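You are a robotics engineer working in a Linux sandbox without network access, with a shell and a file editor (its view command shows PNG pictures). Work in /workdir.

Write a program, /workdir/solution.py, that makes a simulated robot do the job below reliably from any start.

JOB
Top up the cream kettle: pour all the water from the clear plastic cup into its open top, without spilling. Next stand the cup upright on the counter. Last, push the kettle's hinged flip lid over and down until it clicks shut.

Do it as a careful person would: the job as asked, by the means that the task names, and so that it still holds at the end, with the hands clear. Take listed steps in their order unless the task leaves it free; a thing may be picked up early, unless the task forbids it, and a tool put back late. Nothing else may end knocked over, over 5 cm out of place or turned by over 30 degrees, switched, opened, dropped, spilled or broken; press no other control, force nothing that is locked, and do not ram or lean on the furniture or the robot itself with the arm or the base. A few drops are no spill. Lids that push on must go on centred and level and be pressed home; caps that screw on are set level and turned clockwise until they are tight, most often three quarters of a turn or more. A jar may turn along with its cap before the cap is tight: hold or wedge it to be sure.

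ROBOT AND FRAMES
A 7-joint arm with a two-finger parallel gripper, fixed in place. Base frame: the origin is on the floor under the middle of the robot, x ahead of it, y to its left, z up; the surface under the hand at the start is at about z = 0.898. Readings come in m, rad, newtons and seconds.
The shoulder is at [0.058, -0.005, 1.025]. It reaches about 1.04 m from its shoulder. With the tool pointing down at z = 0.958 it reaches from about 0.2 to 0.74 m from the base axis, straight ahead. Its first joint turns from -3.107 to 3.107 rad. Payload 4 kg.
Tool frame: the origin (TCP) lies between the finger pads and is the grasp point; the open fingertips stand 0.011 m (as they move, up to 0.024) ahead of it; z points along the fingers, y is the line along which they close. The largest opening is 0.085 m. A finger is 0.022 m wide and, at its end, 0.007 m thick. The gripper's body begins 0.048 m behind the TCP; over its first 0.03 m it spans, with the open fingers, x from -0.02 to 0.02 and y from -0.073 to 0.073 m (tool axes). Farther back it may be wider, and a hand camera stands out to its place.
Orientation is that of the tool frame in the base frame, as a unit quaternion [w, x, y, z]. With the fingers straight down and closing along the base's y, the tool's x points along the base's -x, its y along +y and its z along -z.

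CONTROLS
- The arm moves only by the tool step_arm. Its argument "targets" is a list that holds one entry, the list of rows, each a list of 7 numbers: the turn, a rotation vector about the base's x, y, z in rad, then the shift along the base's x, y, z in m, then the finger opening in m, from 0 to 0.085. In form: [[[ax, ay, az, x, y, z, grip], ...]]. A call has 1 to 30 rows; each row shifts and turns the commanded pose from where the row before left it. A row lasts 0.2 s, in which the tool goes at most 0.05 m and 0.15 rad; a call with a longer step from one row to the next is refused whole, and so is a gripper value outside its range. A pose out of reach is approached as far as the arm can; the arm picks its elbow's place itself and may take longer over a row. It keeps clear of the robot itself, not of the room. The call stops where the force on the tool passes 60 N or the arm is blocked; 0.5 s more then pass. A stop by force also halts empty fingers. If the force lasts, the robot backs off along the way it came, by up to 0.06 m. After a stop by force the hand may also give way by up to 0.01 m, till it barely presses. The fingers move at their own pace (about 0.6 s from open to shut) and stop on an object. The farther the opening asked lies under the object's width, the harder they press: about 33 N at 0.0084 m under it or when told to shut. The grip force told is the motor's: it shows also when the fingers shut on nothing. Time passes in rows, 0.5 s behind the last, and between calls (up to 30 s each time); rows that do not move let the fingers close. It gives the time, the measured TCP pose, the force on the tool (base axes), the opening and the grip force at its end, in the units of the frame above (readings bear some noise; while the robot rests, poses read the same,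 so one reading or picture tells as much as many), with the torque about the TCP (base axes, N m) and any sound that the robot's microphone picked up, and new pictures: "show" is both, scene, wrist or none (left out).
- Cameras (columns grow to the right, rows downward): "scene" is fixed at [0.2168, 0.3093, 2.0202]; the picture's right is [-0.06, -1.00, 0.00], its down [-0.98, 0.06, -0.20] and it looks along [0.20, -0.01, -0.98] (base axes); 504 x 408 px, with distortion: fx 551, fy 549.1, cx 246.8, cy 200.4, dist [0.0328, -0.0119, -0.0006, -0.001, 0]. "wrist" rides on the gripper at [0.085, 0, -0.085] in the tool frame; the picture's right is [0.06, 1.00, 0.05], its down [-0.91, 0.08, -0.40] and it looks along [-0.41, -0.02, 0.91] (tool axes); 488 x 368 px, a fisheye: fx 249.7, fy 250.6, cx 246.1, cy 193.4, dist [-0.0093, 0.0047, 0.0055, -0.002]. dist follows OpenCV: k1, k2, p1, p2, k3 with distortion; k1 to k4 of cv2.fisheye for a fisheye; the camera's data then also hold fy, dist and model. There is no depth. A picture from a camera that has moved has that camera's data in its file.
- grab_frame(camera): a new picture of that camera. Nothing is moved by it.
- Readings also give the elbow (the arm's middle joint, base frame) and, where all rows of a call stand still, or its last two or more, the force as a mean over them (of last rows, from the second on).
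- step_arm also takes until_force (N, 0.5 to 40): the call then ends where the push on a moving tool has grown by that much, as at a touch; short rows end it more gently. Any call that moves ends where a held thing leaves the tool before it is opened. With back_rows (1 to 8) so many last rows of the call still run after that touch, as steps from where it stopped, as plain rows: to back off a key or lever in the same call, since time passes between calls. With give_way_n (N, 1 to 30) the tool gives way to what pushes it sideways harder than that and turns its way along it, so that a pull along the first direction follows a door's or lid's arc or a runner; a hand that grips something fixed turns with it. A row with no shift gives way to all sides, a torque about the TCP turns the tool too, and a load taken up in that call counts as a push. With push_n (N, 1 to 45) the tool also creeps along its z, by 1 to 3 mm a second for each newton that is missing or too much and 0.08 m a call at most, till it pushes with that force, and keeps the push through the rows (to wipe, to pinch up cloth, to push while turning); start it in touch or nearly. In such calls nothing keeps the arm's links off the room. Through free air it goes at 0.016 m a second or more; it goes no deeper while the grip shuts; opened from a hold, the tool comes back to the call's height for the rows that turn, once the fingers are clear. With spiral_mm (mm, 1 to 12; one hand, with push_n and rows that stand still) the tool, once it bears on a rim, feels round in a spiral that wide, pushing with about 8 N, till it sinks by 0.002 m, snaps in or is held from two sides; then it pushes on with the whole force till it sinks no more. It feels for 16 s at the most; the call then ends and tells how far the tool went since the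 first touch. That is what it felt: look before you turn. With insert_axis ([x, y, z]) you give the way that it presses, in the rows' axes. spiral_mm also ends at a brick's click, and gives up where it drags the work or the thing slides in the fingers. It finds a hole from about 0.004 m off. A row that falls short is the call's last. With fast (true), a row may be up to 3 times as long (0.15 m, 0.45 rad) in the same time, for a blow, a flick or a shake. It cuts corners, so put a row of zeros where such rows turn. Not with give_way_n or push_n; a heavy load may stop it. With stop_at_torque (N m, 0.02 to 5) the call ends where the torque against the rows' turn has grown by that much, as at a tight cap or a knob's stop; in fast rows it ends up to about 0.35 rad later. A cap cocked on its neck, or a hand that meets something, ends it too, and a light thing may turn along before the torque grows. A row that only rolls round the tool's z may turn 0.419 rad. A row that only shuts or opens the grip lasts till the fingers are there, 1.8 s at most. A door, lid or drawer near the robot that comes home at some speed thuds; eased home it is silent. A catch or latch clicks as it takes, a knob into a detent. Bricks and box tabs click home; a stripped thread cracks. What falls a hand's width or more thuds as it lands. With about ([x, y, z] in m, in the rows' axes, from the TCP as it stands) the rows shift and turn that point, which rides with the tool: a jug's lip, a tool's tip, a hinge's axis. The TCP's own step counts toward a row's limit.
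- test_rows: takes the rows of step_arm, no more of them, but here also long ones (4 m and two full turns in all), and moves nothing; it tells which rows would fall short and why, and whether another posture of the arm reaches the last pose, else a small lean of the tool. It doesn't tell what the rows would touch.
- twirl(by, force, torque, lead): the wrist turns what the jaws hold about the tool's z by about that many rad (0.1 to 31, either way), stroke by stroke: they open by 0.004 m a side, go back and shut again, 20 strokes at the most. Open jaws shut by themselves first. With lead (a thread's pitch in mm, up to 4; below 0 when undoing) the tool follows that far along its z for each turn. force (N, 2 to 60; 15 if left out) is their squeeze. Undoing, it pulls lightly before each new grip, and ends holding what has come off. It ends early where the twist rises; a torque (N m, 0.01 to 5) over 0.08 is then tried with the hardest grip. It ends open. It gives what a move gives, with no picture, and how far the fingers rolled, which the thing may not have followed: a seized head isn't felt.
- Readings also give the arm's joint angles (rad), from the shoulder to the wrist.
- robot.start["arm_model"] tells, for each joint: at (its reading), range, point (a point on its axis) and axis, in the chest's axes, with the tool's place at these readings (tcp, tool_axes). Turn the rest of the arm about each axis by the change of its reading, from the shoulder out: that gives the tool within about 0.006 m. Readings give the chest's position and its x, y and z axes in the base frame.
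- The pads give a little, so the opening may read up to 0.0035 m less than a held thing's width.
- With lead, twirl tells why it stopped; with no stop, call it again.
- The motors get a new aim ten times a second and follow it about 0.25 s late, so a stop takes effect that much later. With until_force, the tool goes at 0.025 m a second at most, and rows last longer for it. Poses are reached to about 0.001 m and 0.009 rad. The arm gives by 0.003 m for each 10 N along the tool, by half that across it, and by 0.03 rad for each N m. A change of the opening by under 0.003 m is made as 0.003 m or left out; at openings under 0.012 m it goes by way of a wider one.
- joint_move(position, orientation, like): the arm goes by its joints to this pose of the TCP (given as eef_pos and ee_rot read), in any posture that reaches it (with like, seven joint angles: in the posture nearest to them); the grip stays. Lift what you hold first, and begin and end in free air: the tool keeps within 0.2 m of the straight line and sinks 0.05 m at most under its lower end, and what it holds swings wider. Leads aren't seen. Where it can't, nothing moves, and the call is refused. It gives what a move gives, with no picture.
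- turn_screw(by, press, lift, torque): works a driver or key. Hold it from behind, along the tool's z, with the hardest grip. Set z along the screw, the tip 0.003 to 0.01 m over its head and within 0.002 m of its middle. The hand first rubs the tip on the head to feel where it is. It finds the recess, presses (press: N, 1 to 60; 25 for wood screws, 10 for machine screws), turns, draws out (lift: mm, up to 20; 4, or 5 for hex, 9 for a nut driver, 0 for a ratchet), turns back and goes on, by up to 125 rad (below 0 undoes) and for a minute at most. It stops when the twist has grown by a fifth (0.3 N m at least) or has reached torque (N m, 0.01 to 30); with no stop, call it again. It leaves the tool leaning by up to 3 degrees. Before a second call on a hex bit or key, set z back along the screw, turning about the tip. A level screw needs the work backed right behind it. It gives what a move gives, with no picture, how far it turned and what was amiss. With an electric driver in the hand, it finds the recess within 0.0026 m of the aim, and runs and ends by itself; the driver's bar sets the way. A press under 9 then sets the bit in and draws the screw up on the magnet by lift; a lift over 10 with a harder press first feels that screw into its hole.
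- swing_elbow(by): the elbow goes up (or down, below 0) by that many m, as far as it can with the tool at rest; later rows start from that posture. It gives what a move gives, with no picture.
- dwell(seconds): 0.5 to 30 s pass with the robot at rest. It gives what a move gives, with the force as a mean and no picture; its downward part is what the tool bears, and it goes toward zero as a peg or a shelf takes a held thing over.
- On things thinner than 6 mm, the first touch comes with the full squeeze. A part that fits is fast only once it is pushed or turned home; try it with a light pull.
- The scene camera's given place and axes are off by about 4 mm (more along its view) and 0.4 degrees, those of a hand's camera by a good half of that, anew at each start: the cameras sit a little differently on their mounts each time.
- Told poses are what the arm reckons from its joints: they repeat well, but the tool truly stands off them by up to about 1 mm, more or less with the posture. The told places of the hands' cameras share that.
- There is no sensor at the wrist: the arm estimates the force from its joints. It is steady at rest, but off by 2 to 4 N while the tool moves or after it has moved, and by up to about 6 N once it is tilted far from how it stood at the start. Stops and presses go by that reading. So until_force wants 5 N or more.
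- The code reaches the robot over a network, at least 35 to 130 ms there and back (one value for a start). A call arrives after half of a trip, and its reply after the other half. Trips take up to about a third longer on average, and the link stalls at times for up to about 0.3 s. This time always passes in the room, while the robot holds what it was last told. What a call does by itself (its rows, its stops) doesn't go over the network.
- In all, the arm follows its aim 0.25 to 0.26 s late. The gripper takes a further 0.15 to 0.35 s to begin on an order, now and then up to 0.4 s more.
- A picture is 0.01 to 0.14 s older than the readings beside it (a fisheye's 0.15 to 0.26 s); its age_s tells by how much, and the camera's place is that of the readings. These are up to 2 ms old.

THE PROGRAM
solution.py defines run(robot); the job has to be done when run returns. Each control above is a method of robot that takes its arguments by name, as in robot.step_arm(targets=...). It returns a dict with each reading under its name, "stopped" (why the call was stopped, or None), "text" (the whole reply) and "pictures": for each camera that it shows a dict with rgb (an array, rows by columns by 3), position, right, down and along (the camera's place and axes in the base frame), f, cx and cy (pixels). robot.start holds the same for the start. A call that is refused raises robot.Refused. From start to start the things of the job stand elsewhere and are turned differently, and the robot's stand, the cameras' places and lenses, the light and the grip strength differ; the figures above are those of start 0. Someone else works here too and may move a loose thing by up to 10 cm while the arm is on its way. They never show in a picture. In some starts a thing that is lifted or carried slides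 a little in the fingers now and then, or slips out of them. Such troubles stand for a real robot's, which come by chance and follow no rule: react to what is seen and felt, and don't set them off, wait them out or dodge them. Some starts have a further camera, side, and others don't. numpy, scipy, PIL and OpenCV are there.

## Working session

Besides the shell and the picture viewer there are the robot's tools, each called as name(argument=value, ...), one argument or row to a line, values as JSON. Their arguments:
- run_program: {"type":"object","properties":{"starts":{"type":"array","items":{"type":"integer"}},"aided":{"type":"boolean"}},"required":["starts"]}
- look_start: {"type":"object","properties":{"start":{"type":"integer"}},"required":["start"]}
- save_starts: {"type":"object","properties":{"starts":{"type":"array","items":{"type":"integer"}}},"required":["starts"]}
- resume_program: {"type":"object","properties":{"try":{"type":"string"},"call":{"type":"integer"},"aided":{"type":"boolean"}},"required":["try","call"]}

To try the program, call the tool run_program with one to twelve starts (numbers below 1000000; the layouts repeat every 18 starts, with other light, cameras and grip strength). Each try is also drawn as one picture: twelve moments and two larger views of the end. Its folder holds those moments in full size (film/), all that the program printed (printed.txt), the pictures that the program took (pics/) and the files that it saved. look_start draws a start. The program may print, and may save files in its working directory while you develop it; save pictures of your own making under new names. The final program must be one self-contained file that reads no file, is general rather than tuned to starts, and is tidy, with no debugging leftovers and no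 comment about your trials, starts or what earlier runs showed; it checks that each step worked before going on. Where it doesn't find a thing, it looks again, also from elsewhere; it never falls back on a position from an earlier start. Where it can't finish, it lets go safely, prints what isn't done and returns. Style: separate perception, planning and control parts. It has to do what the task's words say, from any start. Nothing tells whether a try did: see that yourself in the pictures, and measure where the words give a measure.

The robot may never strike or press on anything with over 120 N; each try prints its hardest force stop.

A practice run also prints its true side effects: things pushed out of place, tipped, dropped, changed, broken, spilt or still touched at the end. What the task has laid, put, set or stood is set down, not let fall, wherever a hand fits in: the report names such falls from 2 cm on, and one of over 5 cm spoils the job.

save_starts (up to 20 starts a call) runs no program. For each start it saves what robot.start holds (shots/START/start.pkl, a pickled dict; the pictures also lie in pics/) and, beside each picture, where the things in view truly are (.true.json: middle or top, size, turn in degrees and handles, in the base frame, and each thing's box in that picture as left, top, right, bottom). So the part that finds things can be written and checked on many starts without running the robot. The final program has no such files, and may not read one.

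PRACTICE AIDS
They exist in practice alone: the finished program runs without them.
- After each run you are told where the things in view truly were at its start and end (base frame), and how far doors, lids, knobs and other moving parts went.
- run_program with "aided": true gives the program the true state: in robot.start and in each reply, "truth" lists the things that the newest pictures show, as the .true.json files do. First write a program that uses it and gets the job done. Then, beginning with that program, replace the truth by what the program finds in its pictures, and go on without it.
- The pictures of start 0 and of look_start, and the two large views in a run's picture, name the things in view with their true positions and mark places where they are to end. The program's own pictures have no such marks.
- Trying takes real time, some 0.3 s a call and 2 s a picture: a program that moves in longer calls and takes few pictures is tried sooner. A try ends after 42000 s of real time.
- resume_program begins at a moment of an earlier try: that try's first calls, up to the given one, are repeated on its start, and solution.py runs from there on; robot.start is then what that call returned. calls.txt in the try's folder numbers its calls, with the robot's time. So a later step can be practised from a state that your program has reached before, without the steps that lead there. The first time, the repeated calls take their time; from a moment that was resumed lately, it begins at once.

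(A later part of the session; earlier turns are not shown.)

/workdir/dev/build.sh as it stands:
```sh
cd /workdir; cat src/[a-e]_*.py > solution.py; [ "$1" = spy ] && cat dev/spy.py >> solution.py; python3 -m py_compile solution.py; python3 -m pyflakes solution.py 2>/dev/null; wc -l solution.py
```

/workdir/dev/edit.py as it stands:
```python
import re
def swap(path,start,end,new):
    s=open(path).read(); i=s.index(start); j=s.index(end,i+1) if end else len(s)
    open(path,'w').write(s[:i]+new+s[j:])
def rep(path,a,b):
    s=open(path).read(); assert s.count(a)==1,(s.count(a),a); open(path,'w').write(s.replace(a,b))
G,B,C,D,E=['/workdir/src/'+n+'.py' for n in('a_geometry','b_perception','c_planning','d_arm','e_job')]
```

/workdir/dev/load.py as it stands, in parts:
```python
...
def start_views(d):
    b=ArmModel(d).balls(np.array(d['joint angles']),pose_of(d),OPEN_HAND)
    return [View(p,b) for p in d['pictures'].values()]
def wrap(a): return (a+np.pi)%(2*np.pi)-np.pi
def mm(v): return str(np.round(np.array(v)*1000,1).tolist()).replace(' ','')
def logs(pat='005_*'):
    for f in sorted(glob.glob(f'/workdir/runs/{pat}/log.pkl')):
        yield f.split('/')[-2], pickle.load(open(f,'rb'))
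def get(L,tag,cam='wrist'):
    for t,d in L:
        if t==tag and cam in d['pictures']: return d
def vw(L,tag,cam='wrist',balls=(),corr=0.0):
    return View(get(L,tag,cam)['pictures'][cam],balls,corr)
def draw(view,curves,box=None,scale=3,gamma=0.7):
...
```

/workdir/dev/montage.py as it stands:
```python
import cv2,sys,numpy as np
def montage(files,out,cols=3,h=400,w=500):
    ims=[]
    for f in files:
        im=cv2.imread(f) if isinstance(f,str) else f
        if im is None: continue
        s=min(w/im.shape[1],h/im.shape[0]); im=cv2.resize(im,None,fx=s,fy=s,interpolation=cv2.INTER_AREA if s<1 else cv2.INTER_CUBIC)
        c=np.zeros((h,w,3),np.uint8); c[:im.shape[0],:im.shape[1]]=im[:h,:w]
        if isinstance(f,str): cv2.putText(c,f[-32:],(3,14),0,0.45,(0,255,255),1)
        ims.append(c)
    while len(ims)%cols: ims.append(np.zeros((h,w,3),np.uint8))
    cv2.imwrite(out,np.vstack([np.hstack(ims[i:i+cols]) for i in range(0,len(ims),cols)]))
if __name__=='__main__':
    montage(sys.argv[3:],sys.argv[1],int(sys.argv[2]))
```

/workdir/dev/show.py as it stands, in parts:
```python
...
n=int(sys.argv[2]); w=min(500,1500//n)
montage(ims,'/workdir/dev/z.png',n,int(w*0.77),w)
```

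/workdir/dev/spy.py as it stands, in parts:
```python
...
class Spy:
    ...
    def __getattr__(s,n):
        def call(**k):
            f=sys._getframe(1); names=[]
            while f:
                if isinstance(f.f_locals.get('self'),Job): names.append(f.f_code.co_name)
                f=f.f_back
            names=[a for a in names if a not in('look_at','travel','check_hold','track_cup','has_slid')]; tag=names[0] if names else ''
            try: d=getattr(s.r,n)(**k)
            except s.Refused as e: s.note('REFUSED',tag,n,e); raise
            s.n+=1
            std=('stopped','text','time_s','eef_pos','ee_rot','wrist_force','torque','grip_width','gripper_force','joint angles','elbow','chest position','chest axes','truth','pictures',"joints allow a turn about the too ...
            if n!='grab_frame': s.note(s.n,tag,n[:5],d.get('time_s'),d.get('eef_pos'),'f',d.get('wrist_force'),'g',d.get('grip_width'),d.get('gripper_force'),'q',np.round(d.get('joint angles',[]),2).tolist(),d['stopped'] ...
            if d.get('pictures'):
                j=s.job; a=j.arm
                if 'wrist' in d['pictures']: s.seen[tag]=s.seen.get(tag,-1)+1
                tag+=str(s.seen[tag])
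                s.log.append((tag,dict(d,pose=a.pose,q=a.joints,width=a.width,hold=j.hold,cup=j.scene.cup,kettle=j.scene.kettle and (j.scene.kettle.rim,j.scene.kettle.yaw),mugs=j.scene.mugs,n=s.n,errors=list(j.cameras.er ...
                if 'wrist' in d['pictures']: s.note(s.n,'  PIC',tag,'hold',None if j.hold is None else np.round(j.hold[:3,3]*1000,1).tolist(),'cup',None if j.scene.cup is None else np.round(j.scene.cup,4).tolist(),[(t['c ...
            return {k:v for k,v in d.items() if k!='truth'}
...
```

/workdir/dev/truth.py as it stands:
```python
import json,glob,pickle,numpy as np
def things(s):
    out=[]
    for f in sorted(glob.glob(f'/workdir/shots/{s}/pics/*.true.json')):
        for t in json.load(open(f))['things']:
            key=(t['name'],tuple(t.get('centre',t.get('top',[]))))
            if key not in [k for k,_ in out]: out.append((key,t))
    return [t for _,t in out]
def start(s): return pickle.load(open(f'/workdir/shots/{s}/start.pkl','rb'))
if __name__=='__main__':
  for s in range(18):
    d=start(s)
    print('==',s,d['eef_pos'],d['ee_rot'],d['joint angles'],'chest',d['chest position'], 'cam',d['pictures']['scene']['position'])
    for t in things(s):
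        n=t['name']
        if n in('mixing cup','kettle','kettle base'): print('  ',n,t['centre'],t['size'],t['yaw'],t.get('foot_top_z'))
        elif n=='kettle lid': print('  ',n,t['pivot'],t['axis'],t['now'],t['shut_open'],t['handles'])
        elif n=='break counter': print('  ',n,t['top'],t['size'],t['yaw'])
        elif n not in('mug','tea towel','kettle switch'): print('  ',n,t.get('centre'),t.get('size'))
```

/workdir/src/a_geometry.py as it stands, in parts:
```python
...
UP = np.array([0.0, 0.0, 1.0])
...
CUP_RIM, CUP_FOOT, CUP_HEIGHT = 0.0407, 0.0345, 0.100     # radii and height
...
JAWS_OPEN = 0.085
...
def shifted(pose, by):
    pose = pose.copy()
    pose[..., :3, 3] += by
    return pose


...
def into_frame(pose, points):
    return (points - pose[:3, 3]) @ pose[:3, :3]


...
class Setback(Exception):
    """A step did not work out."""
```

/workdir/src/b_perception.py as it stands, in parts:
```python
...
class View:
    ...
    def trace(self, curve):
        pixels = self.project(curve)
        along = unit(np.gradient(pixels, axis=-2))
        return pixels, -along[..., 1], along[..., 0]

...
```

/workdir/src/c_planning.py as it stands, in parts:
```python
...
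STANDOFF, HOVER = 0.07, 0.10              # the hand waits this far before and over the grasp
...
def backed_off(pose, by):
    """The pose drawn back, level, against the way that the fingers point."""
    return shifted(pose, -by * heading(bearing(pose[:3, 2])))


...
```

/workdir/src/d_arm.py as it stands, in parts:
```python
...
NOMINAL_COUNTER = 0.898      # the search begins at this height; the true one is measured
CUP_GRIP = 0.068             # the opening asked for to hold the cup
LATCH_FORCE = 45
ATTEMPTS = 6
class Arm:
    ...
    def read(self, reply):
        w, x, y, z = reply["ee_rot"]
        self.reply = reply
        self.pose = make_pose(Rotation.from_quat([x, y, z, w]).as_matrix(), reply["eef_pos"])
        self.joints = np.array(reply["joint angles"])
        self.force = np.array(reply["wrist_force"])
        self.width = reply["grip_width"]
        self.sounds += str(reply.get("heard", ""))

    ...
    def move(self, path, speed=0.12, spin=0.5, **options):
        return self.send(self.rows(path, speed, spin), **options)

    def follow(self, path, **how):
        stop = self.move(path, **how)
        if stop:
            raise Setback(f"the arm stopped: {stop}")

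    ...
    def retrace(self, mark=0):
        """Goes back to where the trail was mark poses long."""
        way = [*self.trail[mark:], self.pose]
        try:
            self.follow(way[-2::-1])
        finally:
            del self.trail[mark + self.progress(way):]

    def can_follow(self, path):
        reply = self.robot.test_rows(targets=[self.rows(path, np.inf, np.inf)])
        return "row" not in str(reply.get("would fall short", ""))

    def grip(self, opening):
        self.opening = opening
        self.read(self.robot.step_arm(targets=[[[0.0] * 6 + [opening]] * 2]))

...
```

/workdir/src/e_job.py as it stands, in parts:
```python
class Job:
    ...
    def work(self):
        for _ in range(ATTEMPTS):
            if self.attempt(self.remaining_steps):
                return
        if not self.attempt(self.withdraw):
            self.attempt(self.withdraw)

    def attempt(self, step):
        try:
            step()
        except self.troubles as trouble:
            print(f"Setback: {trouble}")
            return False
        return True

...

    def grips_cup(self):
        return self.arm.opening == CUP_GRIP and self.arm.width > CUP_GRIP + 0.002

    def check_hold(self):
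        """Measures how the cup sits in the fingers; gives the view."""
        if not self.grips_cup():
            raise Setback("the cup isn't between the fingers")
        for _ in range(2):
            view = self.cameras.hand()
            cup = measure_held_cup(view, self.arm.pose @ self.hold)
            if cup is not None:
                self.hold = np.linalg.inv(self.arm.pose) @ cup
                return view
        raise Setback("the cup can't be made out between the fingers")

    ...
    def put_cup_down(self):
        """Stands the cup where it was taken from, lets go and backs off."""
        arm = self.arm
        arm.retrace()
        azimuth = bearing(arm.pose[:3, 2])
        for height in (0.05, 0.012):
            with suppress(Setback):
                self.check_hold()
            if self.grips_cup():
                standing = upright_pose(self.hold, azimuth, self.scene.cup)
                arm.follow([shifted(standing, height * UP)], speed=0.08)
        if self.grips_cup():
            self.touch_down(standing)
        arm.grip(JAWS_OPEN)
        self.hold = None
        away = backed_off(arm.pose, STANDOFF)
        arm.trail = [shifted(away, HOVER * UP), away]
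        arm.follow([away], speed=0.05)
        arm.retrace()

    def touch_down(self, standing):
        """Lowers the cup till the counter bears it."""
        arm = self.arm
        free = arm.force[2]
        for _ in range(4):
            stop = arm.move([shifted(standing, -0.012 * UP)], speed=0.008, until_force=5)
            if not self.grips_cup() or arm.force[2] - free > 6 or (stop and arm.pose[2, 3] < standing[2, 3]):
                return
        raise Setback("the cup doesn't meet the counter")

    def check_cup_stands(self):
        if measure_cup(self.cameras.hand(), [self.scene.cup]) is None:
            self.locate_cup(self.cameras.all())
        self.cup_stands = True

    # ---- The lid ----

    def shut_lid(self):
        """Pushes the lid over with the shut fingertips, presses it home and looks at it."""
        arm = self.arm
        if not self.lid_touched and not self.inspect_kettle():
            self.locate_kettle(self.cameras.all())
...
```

```bash
cd /workdir && sed 's/ q \[[^]]*\]//' runs/006_start6/trace.txt | sed -n '14,66p;82,110p' | cut -c1-190
```

```text
20 take_cup joint 41.3 [0.4657,0.309,1.2744] f [-3.5,1.2,2.5] g 0.0853 0.0  
21 take_cup joint 43.8 [0.4112,0.3318,1.132] f [-3.9,2.9,1.1] g 0.0853 0.0  
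22 take_cup joint 46.3 [0.2882,0.251,1.0575] f [-3.8,0.6,3.4] g 0.0853 0.0  
23   PIC take_cup0 hold None cup [0.3581,0.2387,0.9972] [([0.358,0.238,0.947],0)]
24 take_cup step_ 49.1 [0.2904,0.2492,1.0083] f [-4.4,1.3,2.4] g 0.0853 0.1  
25   PIC take_cup1 hold None cup [0.3585,0.2375,0.9983] [([0.358,0.238,0.947],0)]
26 take_cup step_ 52.0 [0.2879,0.2504,0.9564] f [-3.2,0.2,1.5] g 0.0853 0.0  
27   PIC take_cup2 hold None cup [0.357,0.2376,0.9971] [([0.358,0.238,0.947],0)]
28 take_cup step_ 54.1 [0.322,0.2429,0.9575] f [-2.6,0.9,1.4] g 0.0853 0.1  
29   PIC take_cup3 hold None cup [0.3566,0.2379,0.9968] [([0.358,0.238,0.947],0)]
30 take_cup step_ 56.2 [0.3574,0.2381,0.9559] f [-4.3,0.1,1.2] g 0.0853 0.0  
31   PIC take_cup4 hold None cup [0.3572,0.2374,0.9966] [([0.358,0.238,0.947],0)]
32 take_cup step_ 57.8 [0.357,0.2383,0.9561] f [-3.9,-0.1,3.0] g 0.08 66.1  {'mean force': [-4.5,-0.08,2.08]}
33 take_cup step_ 58.9 [0.3572,0.2374,0.9719] f [-3.6,0.6,0.0] g 0.08 65.8  
34   PIC take_cup5 hold [40.1,0.6,-7.3] cup [0.3571,0.2374,0.9966] [([0.359,0.237,0.962],0)]
35 bring_to_kettle step_ 61.0 [0.3577,0.2377,1.089] f [-2.6,2.4,-0.5] g 0.08 65.8  
36   PIC bring_to_kettle0 hold [39.5,-0.2,-6.0] cup [0.3571,0.2374,0.9966] [([0.359,0.238,1.079],0)]
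37 plan_delivery test_ None None f None g None None  {'every row is in reach': ''}
38 bring_to_kettle step_ 65.7 [0.4313,0.2887,1.317] f [-3.7,0.5,-0.1] g 0.08 66.2  
39   PIC bring_to_kettle1 hold [40.0,0.0,-6.2] cup [0.3571,0.2374,0.9966] [([0.433,0.288,1.308],0)]
42   PIC bring_to_kettle2 hold [40.0,0.0,-6.2] cup [0.3571,0.2374,0.9966] [([0.432,0.289,1.307],0)]
43 bring_to_kettle step_ 71.5 [0.6005,0.4093,1.1831] f [-4.8,-0.4,1.0] g 0.08 66.1  
44 bring_to_kettle step_ 74.3 [0.6035,0.4243,1.1919] f [-4.9,-1.0,1.4] g 0.08 65.9  
45   PIC bring_to_kettle3 hold [40.2,-0.1,-6.7] cup [0.3571,0.2374,0.9966] [([0.606,0.429,1.184],30)]
46 pour step_ 81.2 [0.6019,0.415,1.206] f [-3.8,-0.5,0.4] g 0.08 65.7  
47 pour step_ 85.2 [0.5986,0.3934,1.2244] f [-1.8,1.5,1.0] g 0.08 65.8  
48 pour dwell 88.9 [0.5985,0.3936,1.2243] f [-1.7,1.5,0.9] g 0.08 65.9  {'mean force': [-1.73,1.48,0.94]}
49 pour step_ 93.9 [0.6008,0.4095,1.1835] f [-3.8,1.1,0.7] g 0.08 66.0  
50 pour dwell 95.5 [0.6,0.4091,1.1834] f [-3.6,1.0,0.2] g 0.08 66.0  {'mean force': [-3.63,1.01,0.33]}
51   PIC pour0 hold [39.9,-0.4,-6.4] cup [0.3571,0.2374,0.9966] [([0.602,0.409,1.174],1)]
52 put_cup_down step_ 102.4 [0.362,0.2422,1.1041] f [-1.9,0.7,0.1] g 0.08 66.1  
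53 put_cup_down step_ 103.2 [0.3575,0.2389,1.0893] f [-2.6,-0.2,1.2] g 0.08 65.4  
54   PIC put_cup_down0 hold [40.1,0.2,-6.2] cup [0.3571,0.2374,0.9966] [([0.359,0.238,1.08],1)]
55 put_cup_down step_ 105.3 [0.3562,0.2376,1.0056] f [-4.0,-1.1,0.2] g 0.08 66.0  
56   PIC put_cup_down1 hold [40.1,0.4,-5.9] cup [0.3571,0.2374,0.9966] [([0.358,0.237,0.996],1)]
57 put_cup_down step_ 106.8 [0.3565,0.2374,0.9683] f [-3.0,0.1,0.3] g 0.08 65.5  
58 touch_down step_ 109.4 [0.3564,0.2383,0.9564] f [-2.7,0.2,4.7] g 0.08 65.6 stopped in row 10: the force on the tool changed by as much as was asked; the commanded pose now lies on the row
59 touch_down step_ 110.6 [0.3564,0.2383,0.9564] f [-2.9,0.3,4.1] g 0.08 65.9 stopped in row 3: the force on the tool changed by as much as was asked; the commanded pose now lies on the row'
60 touch_down step_ 111.8 [0.3564,0.2382,0.9564] f [-2.8,0.1,2.1] g 0.08 65.7 stopped in row 3: the force on the tool changed by as much as was asked; the commanded pose now lies on the row'
61 touch_down step_ 113.0 [0.3564,0.2382,0.9564] f [-2.4,0.5,2.4] g 0.08 66.2 stopped in row 3: the force on the tool changed by as much as was asked; the commanded pose now lies on the row'
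62   PIC put_cup_down2 hold [39.9,0.5,-5.5] cup [0.3571,0.2374,0.9966] [([0.358,0.238,0.947],1)]
63 put_cup_down step_ 114.6 [0.3562,0.2372,1.0058] f [-4.9,1.1,-1.1] g 0.08 65.5  
64   PIC put_cup_down3 hold [40.3,0.3,-5.9] cup [0.3571,0.2374,0.9966] [([0.358,0.237,0.996],1)]
65 put_cup_down step_ 116.1 [0.3568,0.2383,0.9686] f [-2.4,-1.9,1.8] g 0.08 66.0  
66 touch_down step_ 119.0 [0.3572,0.2382,0.9565] f [-3.8,-1.3,2.3] g 0.08 65.4 stopped in row 11: the force on the tool changed by as much as was asked; the commanded pose now lies on the ro
67 touch_down step_ 120.2 [0.3572,0.2382,0.9565] f [-4.2,-1.2,1.4] g 0.08 65.6 stopped in row 3: the force on the tool changed by as much as was asked; the commanded pose now lies on the row
68 touch_down step_ 121.5 [0.3572,0.2384,0.9565] f [-2.3,-1.0,2.1] g 0.08 66.1 stopped in row 3: the force on the tool changed by as much as was asked; the commanded pose now lies on the row
69 touch_down step_ 122.8 [0.3571,0.2384,0.9565] f [-3.1,0.1,1.5] g 0.08 66.1 stopped in row 3: the force on the tool changed by as much as was asked; the commanded pose now lies on the row'
70   PIC put_cup_down4 hold [40.0,-0.1,-6.2] cup [0.3571,0.2374,0.9966] [([0.359,0.238,0.947],0)]
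71 put_cup_down step_ 124.5 [0.3561,0.2375,1.0055] f [-3.9,1.5,0.9] g 0.08 66.0  
72   PIC put_cup_down5 hold [39.9,0.1,-6.1] cup [0.3571,0.2374,0.9966] [([0.358,0.237,0.996],1)]
73 put_cup_down step_ 126.0 [0.3568,0.2382,0.9685] f [-3.2,0.9,0.5] g 0.08 66.4  
74 touch_down step_ 128.8 [0.3572,0.2381,0.9564] f [-3.2,2.2,2.4] g 0.08 65.3 stopped in row 11: the force on the tool changed by as much as was asked; the commanded pose now lies on the row
92 shut_lid joint 161.7 [0.5535,0.2413,1.2069] f [-3.3,1.7,-0.3] g 0.0 52.7  
93 shut_lid step_ 167.8 [0.5717,0.3671,1.1497] f [-2.6,1.2,1.5] g 0.0 52.4  
94 press_lid step_ 168.6 [0.5725,0.3673,1.147] f [-1.7,1.4,0.1] g 0.0 53.2  
95 press_lid step_ 169.4 [0.5722,0.3671,1.1463] f [-3.0,1.9,4.6] g 0.0 53.0  
96 press_lid step_ 170.3 [0.5722,0.3672,1.1458] f [-2.9,0.3,6.6] g 0.0 52.8  
97 press_lid step_ 171.1 [0.572,0.3673,1.1443] f [-2.4,1.7,6.8] g 0.0 52.7  
98 press_lid step_ 171.9 [0.5723,0.3675,1.1422] f [-2.9,1.3,10.3] g 0.0 53.1  {'heard': 'click'}
99 press_lid step_ 172.8 [0.5722,0.3674,1.1421] f [-3.5,1.9,13.5] g 0.0 55.9  
100 shut_lid step_ 174.7 [0.5725,0.3671,1.2623] f [-3.1,2.3,0.8] g 0.0 53.3  
101 shut_lid joint 178.0 [0.4486,0.4181,1.292] f [-2.0,1.4,0.5] g 0.0 53.3  
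102 shut_lid joint 179.8 [0.5129,0.2337,1.3126] f [-2.2,-0.2,0.9] g 0.0 53.3  
103 shut_lid joint 181.9 [0.5046,0.2646,1.2642] f [-2.6,1.2,1.6] g 0.0 52.5  
104 shut_lid joint 184.1 [0.4708,0.3108,1.2067] f [-3.6,0.3,1.1] g 0.0 53.0  
105   PIC shut_lid0 hold None cup [0.3571,0.2374,0.9966] [([0.359,0.238,0.947],0)]
```

```bash
cd /workdir && for r in runs/005_* runs/006_*; do echo -n "$r: "; grep -o " g 0\.0[678][0-9]* [0-9.]*" $r/trace.txt | awk '$2<0.084{k=$2; if(k!=p){printf "%s/%d ",$2,$3}; p=k}' | cut -c1-150; echo; done; for r in runs/006_*; do echo $r; grep PIC $r/trace.txt | grep -v "hold None" | awk '{printf "%s ",$5}' | cut -c1-170; echo; grep -c press_lid $r/trace.txt; grep heard $r/trace.txt | sed 's/ q \[[^]]*\]//'; done
```

```text
runs/005_start0: 0.08/29 0.0791/27 0.0784/23 0.078/22 

runs/005_start13: 0.0784/66 0.0775/60 0.0773/56 

runs/005_start2: 0.0791/48 

runs/005_start3: 0.0805/49 0.0799/47 0.0792/44 0.0788/49 0.0769/52 

runs/005_start5: 0.0796/75 0.0792/72 0.0785/78 0.0779/74 

runs/005_start8: 0.08/85 0.0796/81 0.0792/96 0.0779/84 0.0773/95 

runs/006_start15: 0.08/85 

runs/006_start4: 0.0796/55 

runs/006_start6: 0.08/66 

runs/006_start7: 0.08/59 0.0796/58 

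runs/006_start15
[38.4,0.8,-10.6] [38.8,0.4,-9.3] [38.8,-0.5,-8.8] [38.8,-0.5,-8.8] [38.3,-0.3,-9.2] [39.0,0.4,-9.1] [38.8,0.5,-9.0] [38.6,0.9,-9.4] [38.7,0.3,-9.7] [38.8,0.2,-9.6] [38.6,

7
100 press_lid step_ 161.3 [0.2372,0.6559,1.1375] f [0.2,2.6,5.7] g 0.0 62.1  {'heard': 'click'}
runs/006_start4
[39.1,1.0,-12.1] [39.4,0.1,-11.2] [39.0,-0.0,-10.8] [39.0,-0.0,-10.8] [39.1,0.1,-11.9] [39.1,0.1,-10.6] [39.3,-0.1,-10.9] [38.5,-0.2,-10.6] [39.7,0.1,-11.2] [39.4,-0.0,-1

0
runs/006_start6
[40.1,0.6,-7.3] [39.5,-0.2,-6.0] [40.0,0.0,-6.2] [40.0,0.0,-6.2] [40.2,-0.1,-6.7] [39.9,-0.4,-6.4] [40.1,0.2,-6.2] [40.1,0.4,-5.9] [39.9,0.5,-5.5] [40.3,0.3,-5.9] [40.0,-

6
98 press_lid step_ 171.9 [0.5723,0.3675,1.1422] f [-2.9,1.3,10.3] g 0.0 53.1  {'heard': 'click'}
runs/006_start7
[40.1,-0.5,-12.2] [40.0,0.2,-11.3] [40.2,-0.2,-11.4] [40.2,-0.2,-11.4] [40.2,-0.1,-11.7] [39.9,0.2,-11.2] [40.1,-0.3,-12.7] [40.1,-0.6,-12.9] [40.2,-0.4,-12.8] [39.6,-0.2

0
```

View /workdir/runs/006_start15/film.png

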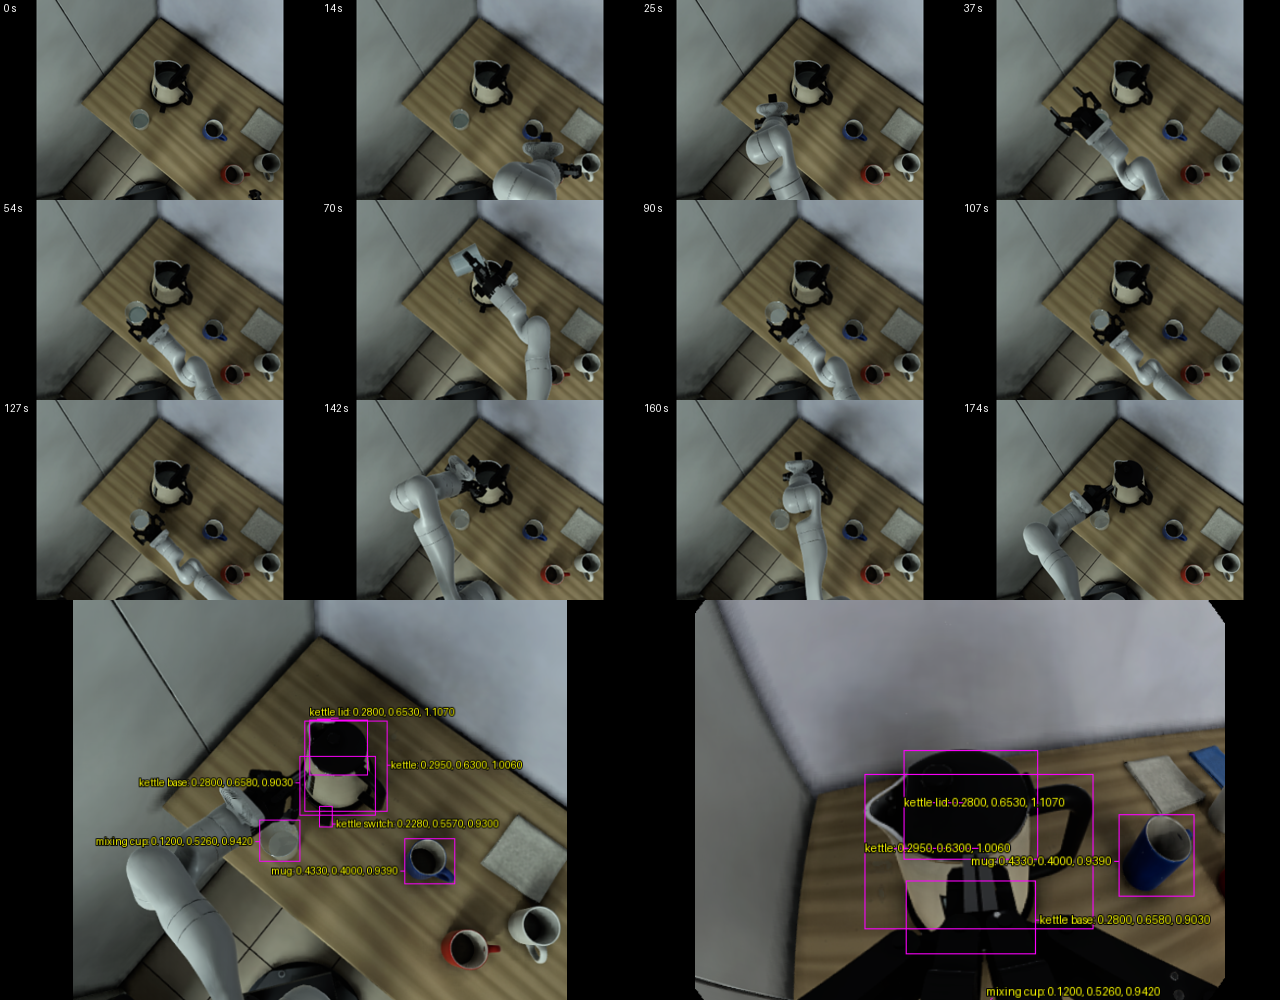

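```bash
cd /workdir/dev && cat > t.py <<'EOF'
from load import *
for n,L in list(logs('004*'))+list(logs()):
    o=[]; c0=None
    for tag,d in L:
        if 'wrist' in d['pictures'] and 'pose' in d and tag in ('in','grip','lifted','crest','carried','p40','p80','poured','righted','back'):
            t=[t for t in d['truth'] if t['name']=='mixing cup'][0]
            c=into_frame(d['pose'],np.array(t['centre'])); c0=c if c0 is None else c0
            o+=[tag[:3],str(np.round((c-c0)[[0,2]]*1000).astype(int).tolist()).replace(' ',''),'%.1f'%(1000*d.get('width',0))]
    print(n[4:],*o[3:])
EOF
python3 t.py; sed 's/ q \[[^]]*\]//' ../runs/005_start8/trace.txt | grep -v cup | sed -n '/ in step/,/ down step/p' | cut -c1-120
```

```text
start1 gri [0,0] 0.0 car [1,0] 0.0 p40 [1,0] 0.0 p80 [1,0] 0.0 pou [0,1] 0.0 bac [4,-1] 0.0
start0 gri [0,1] 80.0 lif [0,1] 80.0 cre [1,1] 79.1 car [1,0] 79.1 p40 [1,1] 79.1 p80 [1,1] 79.1 pou [0,1] 79.1 rig [3,1] 78.4 bac [5,1] 78.0
start13 gri [0,1] 78.4 lif [0,1] 78.4 cre [-1,1] 78.4 car [6,0] 77.5 p40 [7,0] 77.5 p80 [6,0] 77.5 pou [6,0] 77.5 rig [6,0] 77.5 bac [9,-1] 77.3
start2 gri [0,0] 79.1 lif [0,0] 79.1 cre [0,0] 79.1 car [0,0] 79.1 p40 [0,0] 79.1 p80 [1,1] 79.1 pou [0,1] 79.1 rig [-1,0] 79.1 bac [-1,0] 79.1
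start3 gri [0,1] 80.5 lif [-1,1] 80.5 cre [2,0] 79.9 car [3,0] 79.2 p40 [3,0] 79.2 p80 [2,0] 79.2 pou [3,0] 78.8 rig [3,1] 78.8 bac [12,-1] 76.9
start5 gri [0,1] 79.6 lif [0,1] 79.6 cre [-8,3] 79.2 car [-8,4] 79.2 p40 [-8,4] 79.2 p80 [-8,3] 79.2 pou [-7,4] 79.2 rig [-2,0] 78.5 bac [2,-4] 77.9
start8 gri [0,0] 80.0 lif [1,0] 80.0 cre [1,1] 79.6 car [1,1] 79.2 p40 [6,2] 77.9 p80 [5,2] 77.9 pou [6,2] 77.9 rig [10,1] 77.3 bac [11,1] 77.3
  35 in step_ 49.5 [0.3408, 0.121, 0.9516] f [0.1, 2.0, 1.9] g 0.08 85.6  {'mean force': [0.23, 1.71, 1.89]}
  37 grip step_ 50.5 [0.3415, 0.1207, 0.9659] f [-0.6, 1.4, -0.9] g 0.08 85.0  
  39 lifted test_ None None f None g None None  {'every row is in reach': ''}
lip [0.135 0.109 0.096 0.076 0.076 0.076 0.076 0.076 0.076 0.076 0.076]
  40 lifted step_ 56.2 [0.4219, 0.2585, 1.2999] f [-1.6, 1.7, -0.2] g 0.0796 81.5  
  44 crest step_ 60.9 [0.5393, 0.4642, 1.1977] f [-0.9, 2.6, -0.8] g 0.0792 96.8  
  46 carried step_ 63.9 [0.5323, 0.4778, 1.1755] f [-1.0, 1.3, -0.9] g 0.0779 84.7  
  50 p40 step_ 69.7 [0.5381, 0.4683, 1.2121] f [-2.0, 1.7, 0.7] g 0.0779 83.0  
  52 p80 step_ 73.2 [0.5485, 0.4513, 1.2298] f [-2.9, 4.3, 0.5] g 0.0779 79.7  
  53 p80 dwell 75.8 [0.5486, 0.4514, 1.2299] f [-2.9, 4.3, 0.7] g 0.0779 80.1  {'mean force': [-2.88, 4.25, 0.67]}
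  57 poured step_ 81.2 [0.5403, 0.464, 1.1972] f [-1.1, 1.5, 1.1] g 0.0773 95.1  
  59 righted step_ 87.9 [0.3416, 0.1206, 1.0247] f [0.7, -0.4, 1.3] g 0.0773 94.6  
  60 righted step_ 89.1 [0.3415, 0.1207, 0.9662] f [0.8, 0.0, 1.2] g 0.0773 94.5  
  62 back step_ 92.1 [0.3411, 0.1207, 0.9435] f [-1.0, 0.1, 2.5] g 0.0773 94.4  
  64 down step_ 93.6 [0.3411, 0.1206, 0.9435] f [-1.1, 0.1, 3.0] g 0.0853 0.1  {'mean force': [-1.12, 0.06, 2.87]}
```

```bash
cd /workdir && cat > dev/e.py <<'EOF'
from edit import *
rep(D,'CUP_GRIP = 0.068             # the opening asked for to hold the cup\n','CUP_GRIP = 0.075             # the opening first asked for to hold the cup\nCUP_SQUEEZE = 22\n')
rep(D,'self.width = reply["grip_width"]','self.width, self.squeeze = reply["grip_width"], reply["gripper_force"]')
swap(E,'    def grips_cup','    def check_hold','''    def grips_cup(self):
        """Firms up a slack grip in small steps; tells whether the fingers bear on the cup."""
        arm = self.arm
        while arm.width > 2 * CUP_FOOT and arm.opening > 2 * CUP_FOOT - 0.002:
            if arm.squeeze > CUP_SQUEEZE and arm.width - arm.opening > 0.0035:
                break
            arm.grip(arm.opening - 0.0031)
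        return arm.width > 2 * CUP_FOOT

''')
swap(E,'    def touch_down','    def check_cup_stands','''    def touch_down(self, standing):
        """Lowers the cup till the counter bears it. A touch that comes early has to repeat."""
        arm = self.arm
        for _ in range(5):
            before = arm.pose[2, 3]
            if not arm.move([shifted(standing, -0.014 * UP)], speed=0.008, until_force=5):
                break
            if arm.pose[2, 3] < standing[2, 3] + 0.002 or arm.pose[2, 3] > before - 0.0005:
                return
        raise Setback("the cup doesn't meet the counter")

    def let_go(self):
        arm = self.arm
        arm.grip(JAWS_OPEN)
        self.hold = None
        away = backed_off(arm.pose, STANDOFF)
        arm.trail = [shifted(away, HOVER * UP), away]
        arm.follow([away], speed=0.05)
        arm.retrace()

''')
rep(E,'''            self.touch_down(standing)
        arm.grip(JAWS_OPEN)
        self.hold = None
        away = backed_off(arm.pose, STANDOFF)
        arm.trail = [shifted(away, HOVER * UP), away]
        arm.follow([away], speed=0.05)
        arm.retrace()
''','''            self.touch_down(standing)
        self.let_go()
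''')
rep(E,'''        if not self.attempt(self.withdraw):
            self.attempt(self.withdraw)
''','''        self.attempt(self.withdraw)
        if self.hold is not None and (self.arm.pose @ self.hold)[2, 3] < self.scene.cup[2] + 0.015:
            self.attempt(self.let_go)
''')
EOF
cd dev && python3 e.py && sh build.sh spy
```

```text
1277 solution.py
```

run_program(
  starts=[9,11,12,14,16,17],
)

```text
start 9: the program ran to its end; ended at 162 s after 94 calls; force stops 0; side effects: none; picture: runs/007_start9/film.png
truly, at the start (base frame, m): mixing cup middle [0.341, 0.101, 0.952], turned -109.0 degrees; kettle middle [0.551, 0.361, 1.016], turned -109.0 degrees; break counter top [0.549, -0.202, 0.902], turned -90.0 degrees; kettle lid middle [0.544, 0.34, 1.175], turned to 82.0 degrees (shut 0.0, open 82.0); mug middle [0.496, -0.179, 0.95], turned -66.0 degrees; tea towel middle [0.689, -0.062, 0.905], its own corners [[0.613, 0.015, 0.903], [0.612, 0.008, 0.905], [0.616, 0.009, 0.907], [0.62, 0.012, 0.909]], 27% lying open; mug middle [0.466, -0.344, 0.95], turned -79.0 degrees; kettle switch middle [0.452, 0.369, 0.94], turned to 0.0 degrees (shut 0.0, open 14.0)
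truly, at the end (base frame, m): mixing cup middle [0.342, 0.1, 0.952], turned -109.0 degrees; kettle middle [0.551, 0.361, 1.016], turned -109.0 degrees; kettle lid middle [0.56, 0.387, 1.117], turned to -0.0 degrees (shut 0.0, open 82.0); kettle switch middle [0.452, 0.369, 0.94], turned to 0.0 degrees (shut 0.0, open 14.0); kettle base middle [0.557, 0.392, 0.914], turned -92.0 degrees
truly, parts that move: kettle lid turns from 0 (shut) to 82 (open) degrees: 82 at the start, -0 to 82 on the way, -0 at the end; kettle switch turns from 0 (shut) to 14 (open) degrees: 0 at the start, 0 to 0 on the way, 0 at the end
undone []

start 11: the program ran to its end; ended at 167 s after 92 calls; force stops 0; side effects: none; picture: runs/007_start11/film.png
truly, at the start (base frame, m): mixing cup middle [0.358, 0.181, 0.949], turned 54.0 degrees; kettle middle [0.58, 0.304, 1.013], turned -78.0 degrees; break counter top [0.519, -0.264, 0.899], turned -95.0 degrees; kettle lid middle [0.585, 0.283, 1.171], turned to 82.0 degrees (shut 0.0, open 82.0); mug middle [0.493, -0.032, 0.946], turned -150.0 degrees; mug middle [0.352, -0.21, 0.946], turned -145.0 degrees; mug middle [0.472, -0.262, 0.946], turned -89.0 degrees; kettle switch middle [0.49, 0.261, 0.937], turned to 0.0 degrees (shut 0.0, open 14.0); tea towel middle [0.671, -0.138, 0.902], its own corners [[0.603, -0.054, 0.9], [0.601, -0.061, 0.902], [0.605, -0.061, 0.903], [0.61, -0.058, 0.905]], 27% lying open; kettle base middle [0.575, 0.33, 0.91], turned -81.0 degrees
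truly, at the end (base frame, m): mixing cup middle [0.358, 0.18, 0.949], turned 57.0 degrees; kettle middle [0.58, 0.304, 1.013], turned -78.0 degrees; break counter top [0.519, -0.264, 0.899], turned -95.0 degrees; kettle lid middle [0.575, 0.332, 1.114], turned to -0.0 degrees (shut 0.0, open 82.0); kettle switch middle [0.49, 0.261, 0.937], turned to 0.0 degrees (shut 0.0, open 14.0); kettle base middle [0.575, 0.33, 0.91], turned -81.0 degrees
truly, parts that move: kettle lid turns from 0 (shut) to 82 (open) degrees: 82 at the start, -0 to 82 on the way, -0 at the end; kettle switch turns from 0 (shut) to 14 (open) degrees: 0 at the start, 0 to 0 on the way, 0 at the end; spare glove drawer slides from 0 (shut) to 376 (open) mm: 0 at the start, 0 to 0 on the way, 0 at the end
undone []

start 12: the program ran to its end; ended at 168 s after 96 calls; force stops 0; side effects: none; picture: runs/007_start12/film.png
truly, at the start (base frame, m): mixing cup middle [0.376, 0.198, 0.953], turned 100.0 degrees; kettle middle [0.622, 0.307, 1.017], turned -116.0 degrees; break counter top [0.548, -0.257, 0.903], turned -97.0 degrees; kettle lid middle [0.613, 0.288, 1.175], turned to 81.9 degrees (shut 0.0, open 82.0); mug middle [0.454, -0.073, 0.95], turned -121.0 degrees; mug middle [0.381, -0.24, 0.95], turned -127.0 degrees; mug middle [0.451, -0.363, 0.95], turned -79.0 degrees; tea towel middle [0.703, -0.135, 0.906], its own corners [[0.637, -0.049, 0.904], [0.635, -0.056, 0.906], [0.639, -0.055, 0.907], [0.644, -0.053, 0.909]], 27% lying open; kettle switch middle [0.524, 0.328, 0.941], turned to 0.0 degrees (shut 0.0, open 14.0)
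truly, at the end (base frame, m): mixing cup middle [0.378, 0.197, 0.953], turned 105.0 degrees; kettle middle [0.622, 0.307, 1.017], turned -116.0 degrees; break counter top [0.548, -0.257, 0.903], turned -97.0 degrees; kettle lid middle [0.634, 0.332, 1.118], turned to -0.0 degrees (shut 0.0, open 82.0); kettle switch middle [0.524, 0.328, 0.941], turned to 0.0 degrees (shut 0.0, open 14.0); kettle base middle [0.637, 0.331, 0.914], turned -110.0 degrees; mug middle [0.454, -0.073, 0.95], turned -121.0 degrees
truly, parts that move: kettle lid turns from 0 (shut) to 82 (open) degrees: 81.9 at the start, -0 to 81.9 on the way, -0 at the end; kettle switch turns from 0 (shut) to 14 (open) degrees: 0 at the start, 0 to 0 on the way, 0 at the end; spare glove drawer slides from 0 (shut) to 376 (open) mm: 0 at the start, 0 to 0 on the way, 0 at the end
undone []

start 14: the program ran to its end; ended at 152 s after 84 calls; force stops 0; side effects: none; picture: runs/007_start14/film.png
truly, at the start (base frame, m): mixing cup middle [0.348, 0.308, 0.94], turned 43.0 degrees; kettle middle [0.564, 0.38, 1.004], turned -81.0 degrees; break counter top [0.552, -0.189, 0.89], turned -90.0 degrees; kettle lid middle [0.568, 0.359, 1.163], turned to 81.8 degrees (shut 0.0, open 82.0); mug middle [0.432, -0.042, 0.938], turned -90.0 degrees; mug middle [0.454, 0.163, 0.938], turned -143.0 degrees; mug middle [0.516, -0.221, 0.938], turned -113.0 degrees; kettle switch middle [0.473, 0.342, 0.928], turned to 0.0 degrees (shut 0.0, open 14.0); tea towel middle [0.691, -0.048, 0.893], its own corners [[0.615, 0.028, 0.891], [0.614, 0.022, 0.893], [0.618, 0.022, 0.895], [0.622, 0.025, 0.897]], 27% lying open
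truly, at the end (base frame, m): mixing cup middle [0.348, 0.308, 0.94], turned 42.0 degrees; kettle middle [0.564, 0.38, 1.004], turned -81.0 degrees; kettle lid middle [0.561, 0.408, 1.105], turned to -0.0 degrees (shut 0.0, open 82.0); kettle switch middle [0.473, 0.342, 0.928], turned to 0.0 degrees (shut 0.0, open 14.0); mug middle [0.454, 0.163, 0.938], turned -143.0 degrees; kettle base middle [0.559, 0.406, 0.902], turned -74.0 degrees
truly, parts that move: kettle lid turns from 0 (shut) to 82 (open) degrees: 81.8 at the start, -0 to 81.8 on the way, -0 at the end; kettle switch turns from 0 (shut) to 14 (open) degrees: 0 at the start, 0 to 0 on the way, 0 at the end; spare glove drawer slides from 0 (shut) to 376 (open) mm: 0 at the start, 0 to 0 on the way, 0 at the end
undone []

start 16: the program ran to its end; ended at 149 s after 83 calls; force stops 0; side effects: none; picture: runs/007_start16/film.png
truly, at the start (base frame, m): mixing cup middle [0.356, 0.483, 0.95], turned -93.0 degrees; kettle middle [0.607, 0.413, 1.014], turned -82.0 degrees; break counter top [0.57, -0.171, 0.9], turned -92.0 degrees; kettle lid middle [0.61, 0.391, 1.172], turned to 82.0 degrees (shut 0.0, open 82.0); mug middle [0.402, -0.045, 0.947], turned -89.0 degrees; mug middle [0.557, 0.057, 0.947], turned -71.0 degrees; mug middle [0.529, -0.228, 0.947], turned -107.0 degrees; kettle switch middle [0.514, 0.376, 0.938], turned to 0.0 degrees (shut 0.0, open 14.0); tea towel middle [0.716, -0.037, 0.903], its own corners [[0.643, 0.043, 0.901], [0.642, 0.037, 0.902], [0.646, 0.037, 0.904], [0.65, 0.04, 0.906]], 27% lying open
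truly, at the end (base frame, m): mixing cup middle [0.358, 0.483, 0.95], turned -94.0 degrees; kettle middle [0.607, 0.413, 1.014], turned -82.0 degrees; break counter top [0.57, -0.171, 0.9], turned -92.0 degrees; kettle lid middle [0.604, 0.441, 1.114], turned to -0.0 degrees (shut 0.0, open 82.0); kettle switch middle [0.514, 0.376, 0.938], turned to 0.0 degrees (shut 0.0, open 14.0); kettle base middle [0.604, 0.449, 0.911], turned -83.0 degrees; mug middle [0.557, 0.057, 0.947], turned -71.0 degrees
truly, parts that move: kettle lid turns from 0 (shut) to 82 (open) degrees: 82 at the start, -0 to 82 on the way, -0 at the end; kettle switch turns from 0 (shut) to 14 (open) degrees: 0 at the start, 0 to 0 on the way, 0 at the end; spare glove drawer slides from 0 (shut) to 376 (open) mm: 0 at the start, 0 to 0 on the way, 0 at the end
undone []

start 17: the program ran to its end; ended at 161 s after 90 calls; force stops 0; side effects: none; picture: runs/007_start17/film.png
truly, at the start (base frame, m): mixing cup middle [0.357, 0.205, 0.959], turned 56.0 degrees; kettle middle [0.559, 0.416, 1.023], turned -99.0 degrees; break counter top [0.536, -0.172, 0.909], turned -92.0 degrees; kettle lid middle [0.556, 0.394, 1.181], turned to 81.8 degrees (shut 0.0, open 82.0); mug middle [0.522, -0.044, 0.957], turned -124.0 degrees; mug middle [0.433, -0.256, 0.957], turned -81.0 degrees; tea towel middle [0.68, -0.037, 0.912], its own corners [[0.607, 0.042, 0.91], [0.606, 0.036, 0.912], [0.61, 0.036, 0.913], [0.614, 0.039, 0.916]], 27% lying open; mug middle [0.531, -0.3, 0.957], turned -81.0 degrees; kettle switch middle [0.46, 0.407, 0.947], turned to 0.0 degrees (shut 0.0, open 14.0)
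truly, at the end (base frame, m): mixing cup middle [0.357, 0.204, 0.959], turned 56.0 degrees; kettle middle [0.559, 0.415, 1.023], turned -99.0 degrees; break counter top [0.536, -0.172, 0.909], turned -92.0 degrees; kettle lid middle [0.564, 0.443, 1.124], turned to -0.0 degrees (shut 0.0, open 82.0); kettle switch middle [0.46, 0.406, 0.947], turned to 0.0 degrees (shut 0.0, open 14.0); kettle base middle [0.567, 0.443, 0.921], turned -99.0 degrees
truly, parts that move: kettle lid turns from 0 (shut) to 82 (open) degrees: 81.8 at the start, -0 to 81.8 on the way, -0 at the end; kettle switch turns from 0 (shut) to 14 (open) degrees: 0 at the start, 0 to 0 on the way, 0 at the end; spare glove drawer slides from 0 (shut) to 376 (open) mm: 0 at the start, 0 to 0 on the way, 0 at the end
undone []
```

```bash
cd /workdir/dev && cat > review.py <<'EOF'
from load import *
import re
cols=[]
for n,L in logs(sys.argv[1]+'_*'):
    tags=[t for t,d in L if 'wrist' in d['pictures']]
    last=lambda p:([t for t in tags if t.startswith(p)] or ['start'])[-1]
    c=[draw(vw(L,last(p)),[],None,1) for p in ('bring','pour','check_cup','shut_lid')]
    cv2.putText(c[0],n,(5,30),0,1,(0,255,255),2); cols.append(c)
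    T=open(f'/workdir/runs/{n}/trace.txt').read().split('\n')
    H=np.array([d['hold'][:3,3] for t,d in L if d.get('hold') is not None])
    g=[float(m[1]) for l in T for m in [re.search(r' g 0\.0[678]\d* ([\d.]+)',l)] if m]
    F=lambda l:np.array(eval(re.search(r' f (\[.*?\])',l)[1]))
    pr=[('%.0f'%F(l)[2])+('!' if 'click' in l else '') for l in T if 'press_lid' in l]
    other=max((np.linalg.norm(F(l)),l.split()[1]) for l in T if ' f [' in l and 'press_lid' not in l)
    print(n,'pics',len(tags),'slide',mm(np.ptp(H,axis=0)) if len(H) else '','grip %.0f'%max(g),'press',' '.join(pr),'maxf %.0f %s'%other,[(l.split()[1],re.search(r"heard': '(.*?)'",l)[1]) for l in T if 'heard' in l and 'press_lid' not in l],[l[:80] for l in T if 'REFUSED' in l or 'fall short' in l])
montage([c[i] for i in range(4) for c in cols],'/workdir/dev/z.png',len(cols),int(0.76*min(250,1500//len(cols))),min(250,1500//len(cols)))
EOF
python3 review.py 007
```

```text
007_start11 pics 20 slide [12.3,1.3,2.1] grip 31 press 3 4 8 11 15 18 21 25 25! maxf 9 inspect_kettle [] []
007_start12 pics 21 slide [11.3,0.5,2.1] grip 31 press 2! 5 7 11 14 maxf 3 shut_lid [] []
007_start14 pics 20 slide [0.8,0.7,1.0] grip 32 press 0 1 4 6 7 10! 14 maxf 7 pour [] []
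007_start16 pics 20 slide [0.5,0.6,0.9] grip 42 press 1 2 4 7 10 12 14! maxf 3 bring_to_kettle [] []
007_start17 pics 20 slide [3.3,1.1,0.8] grip 40 press -3 -1 1! 4 7 maxf 8 take_cup [] []
007_start9 pics 20 slide [0.6,0.8,0.3] grip 32 press 1 3 6 9 12 15 18 21 23 25! maxf 6 bring_to_kettle [] []
```

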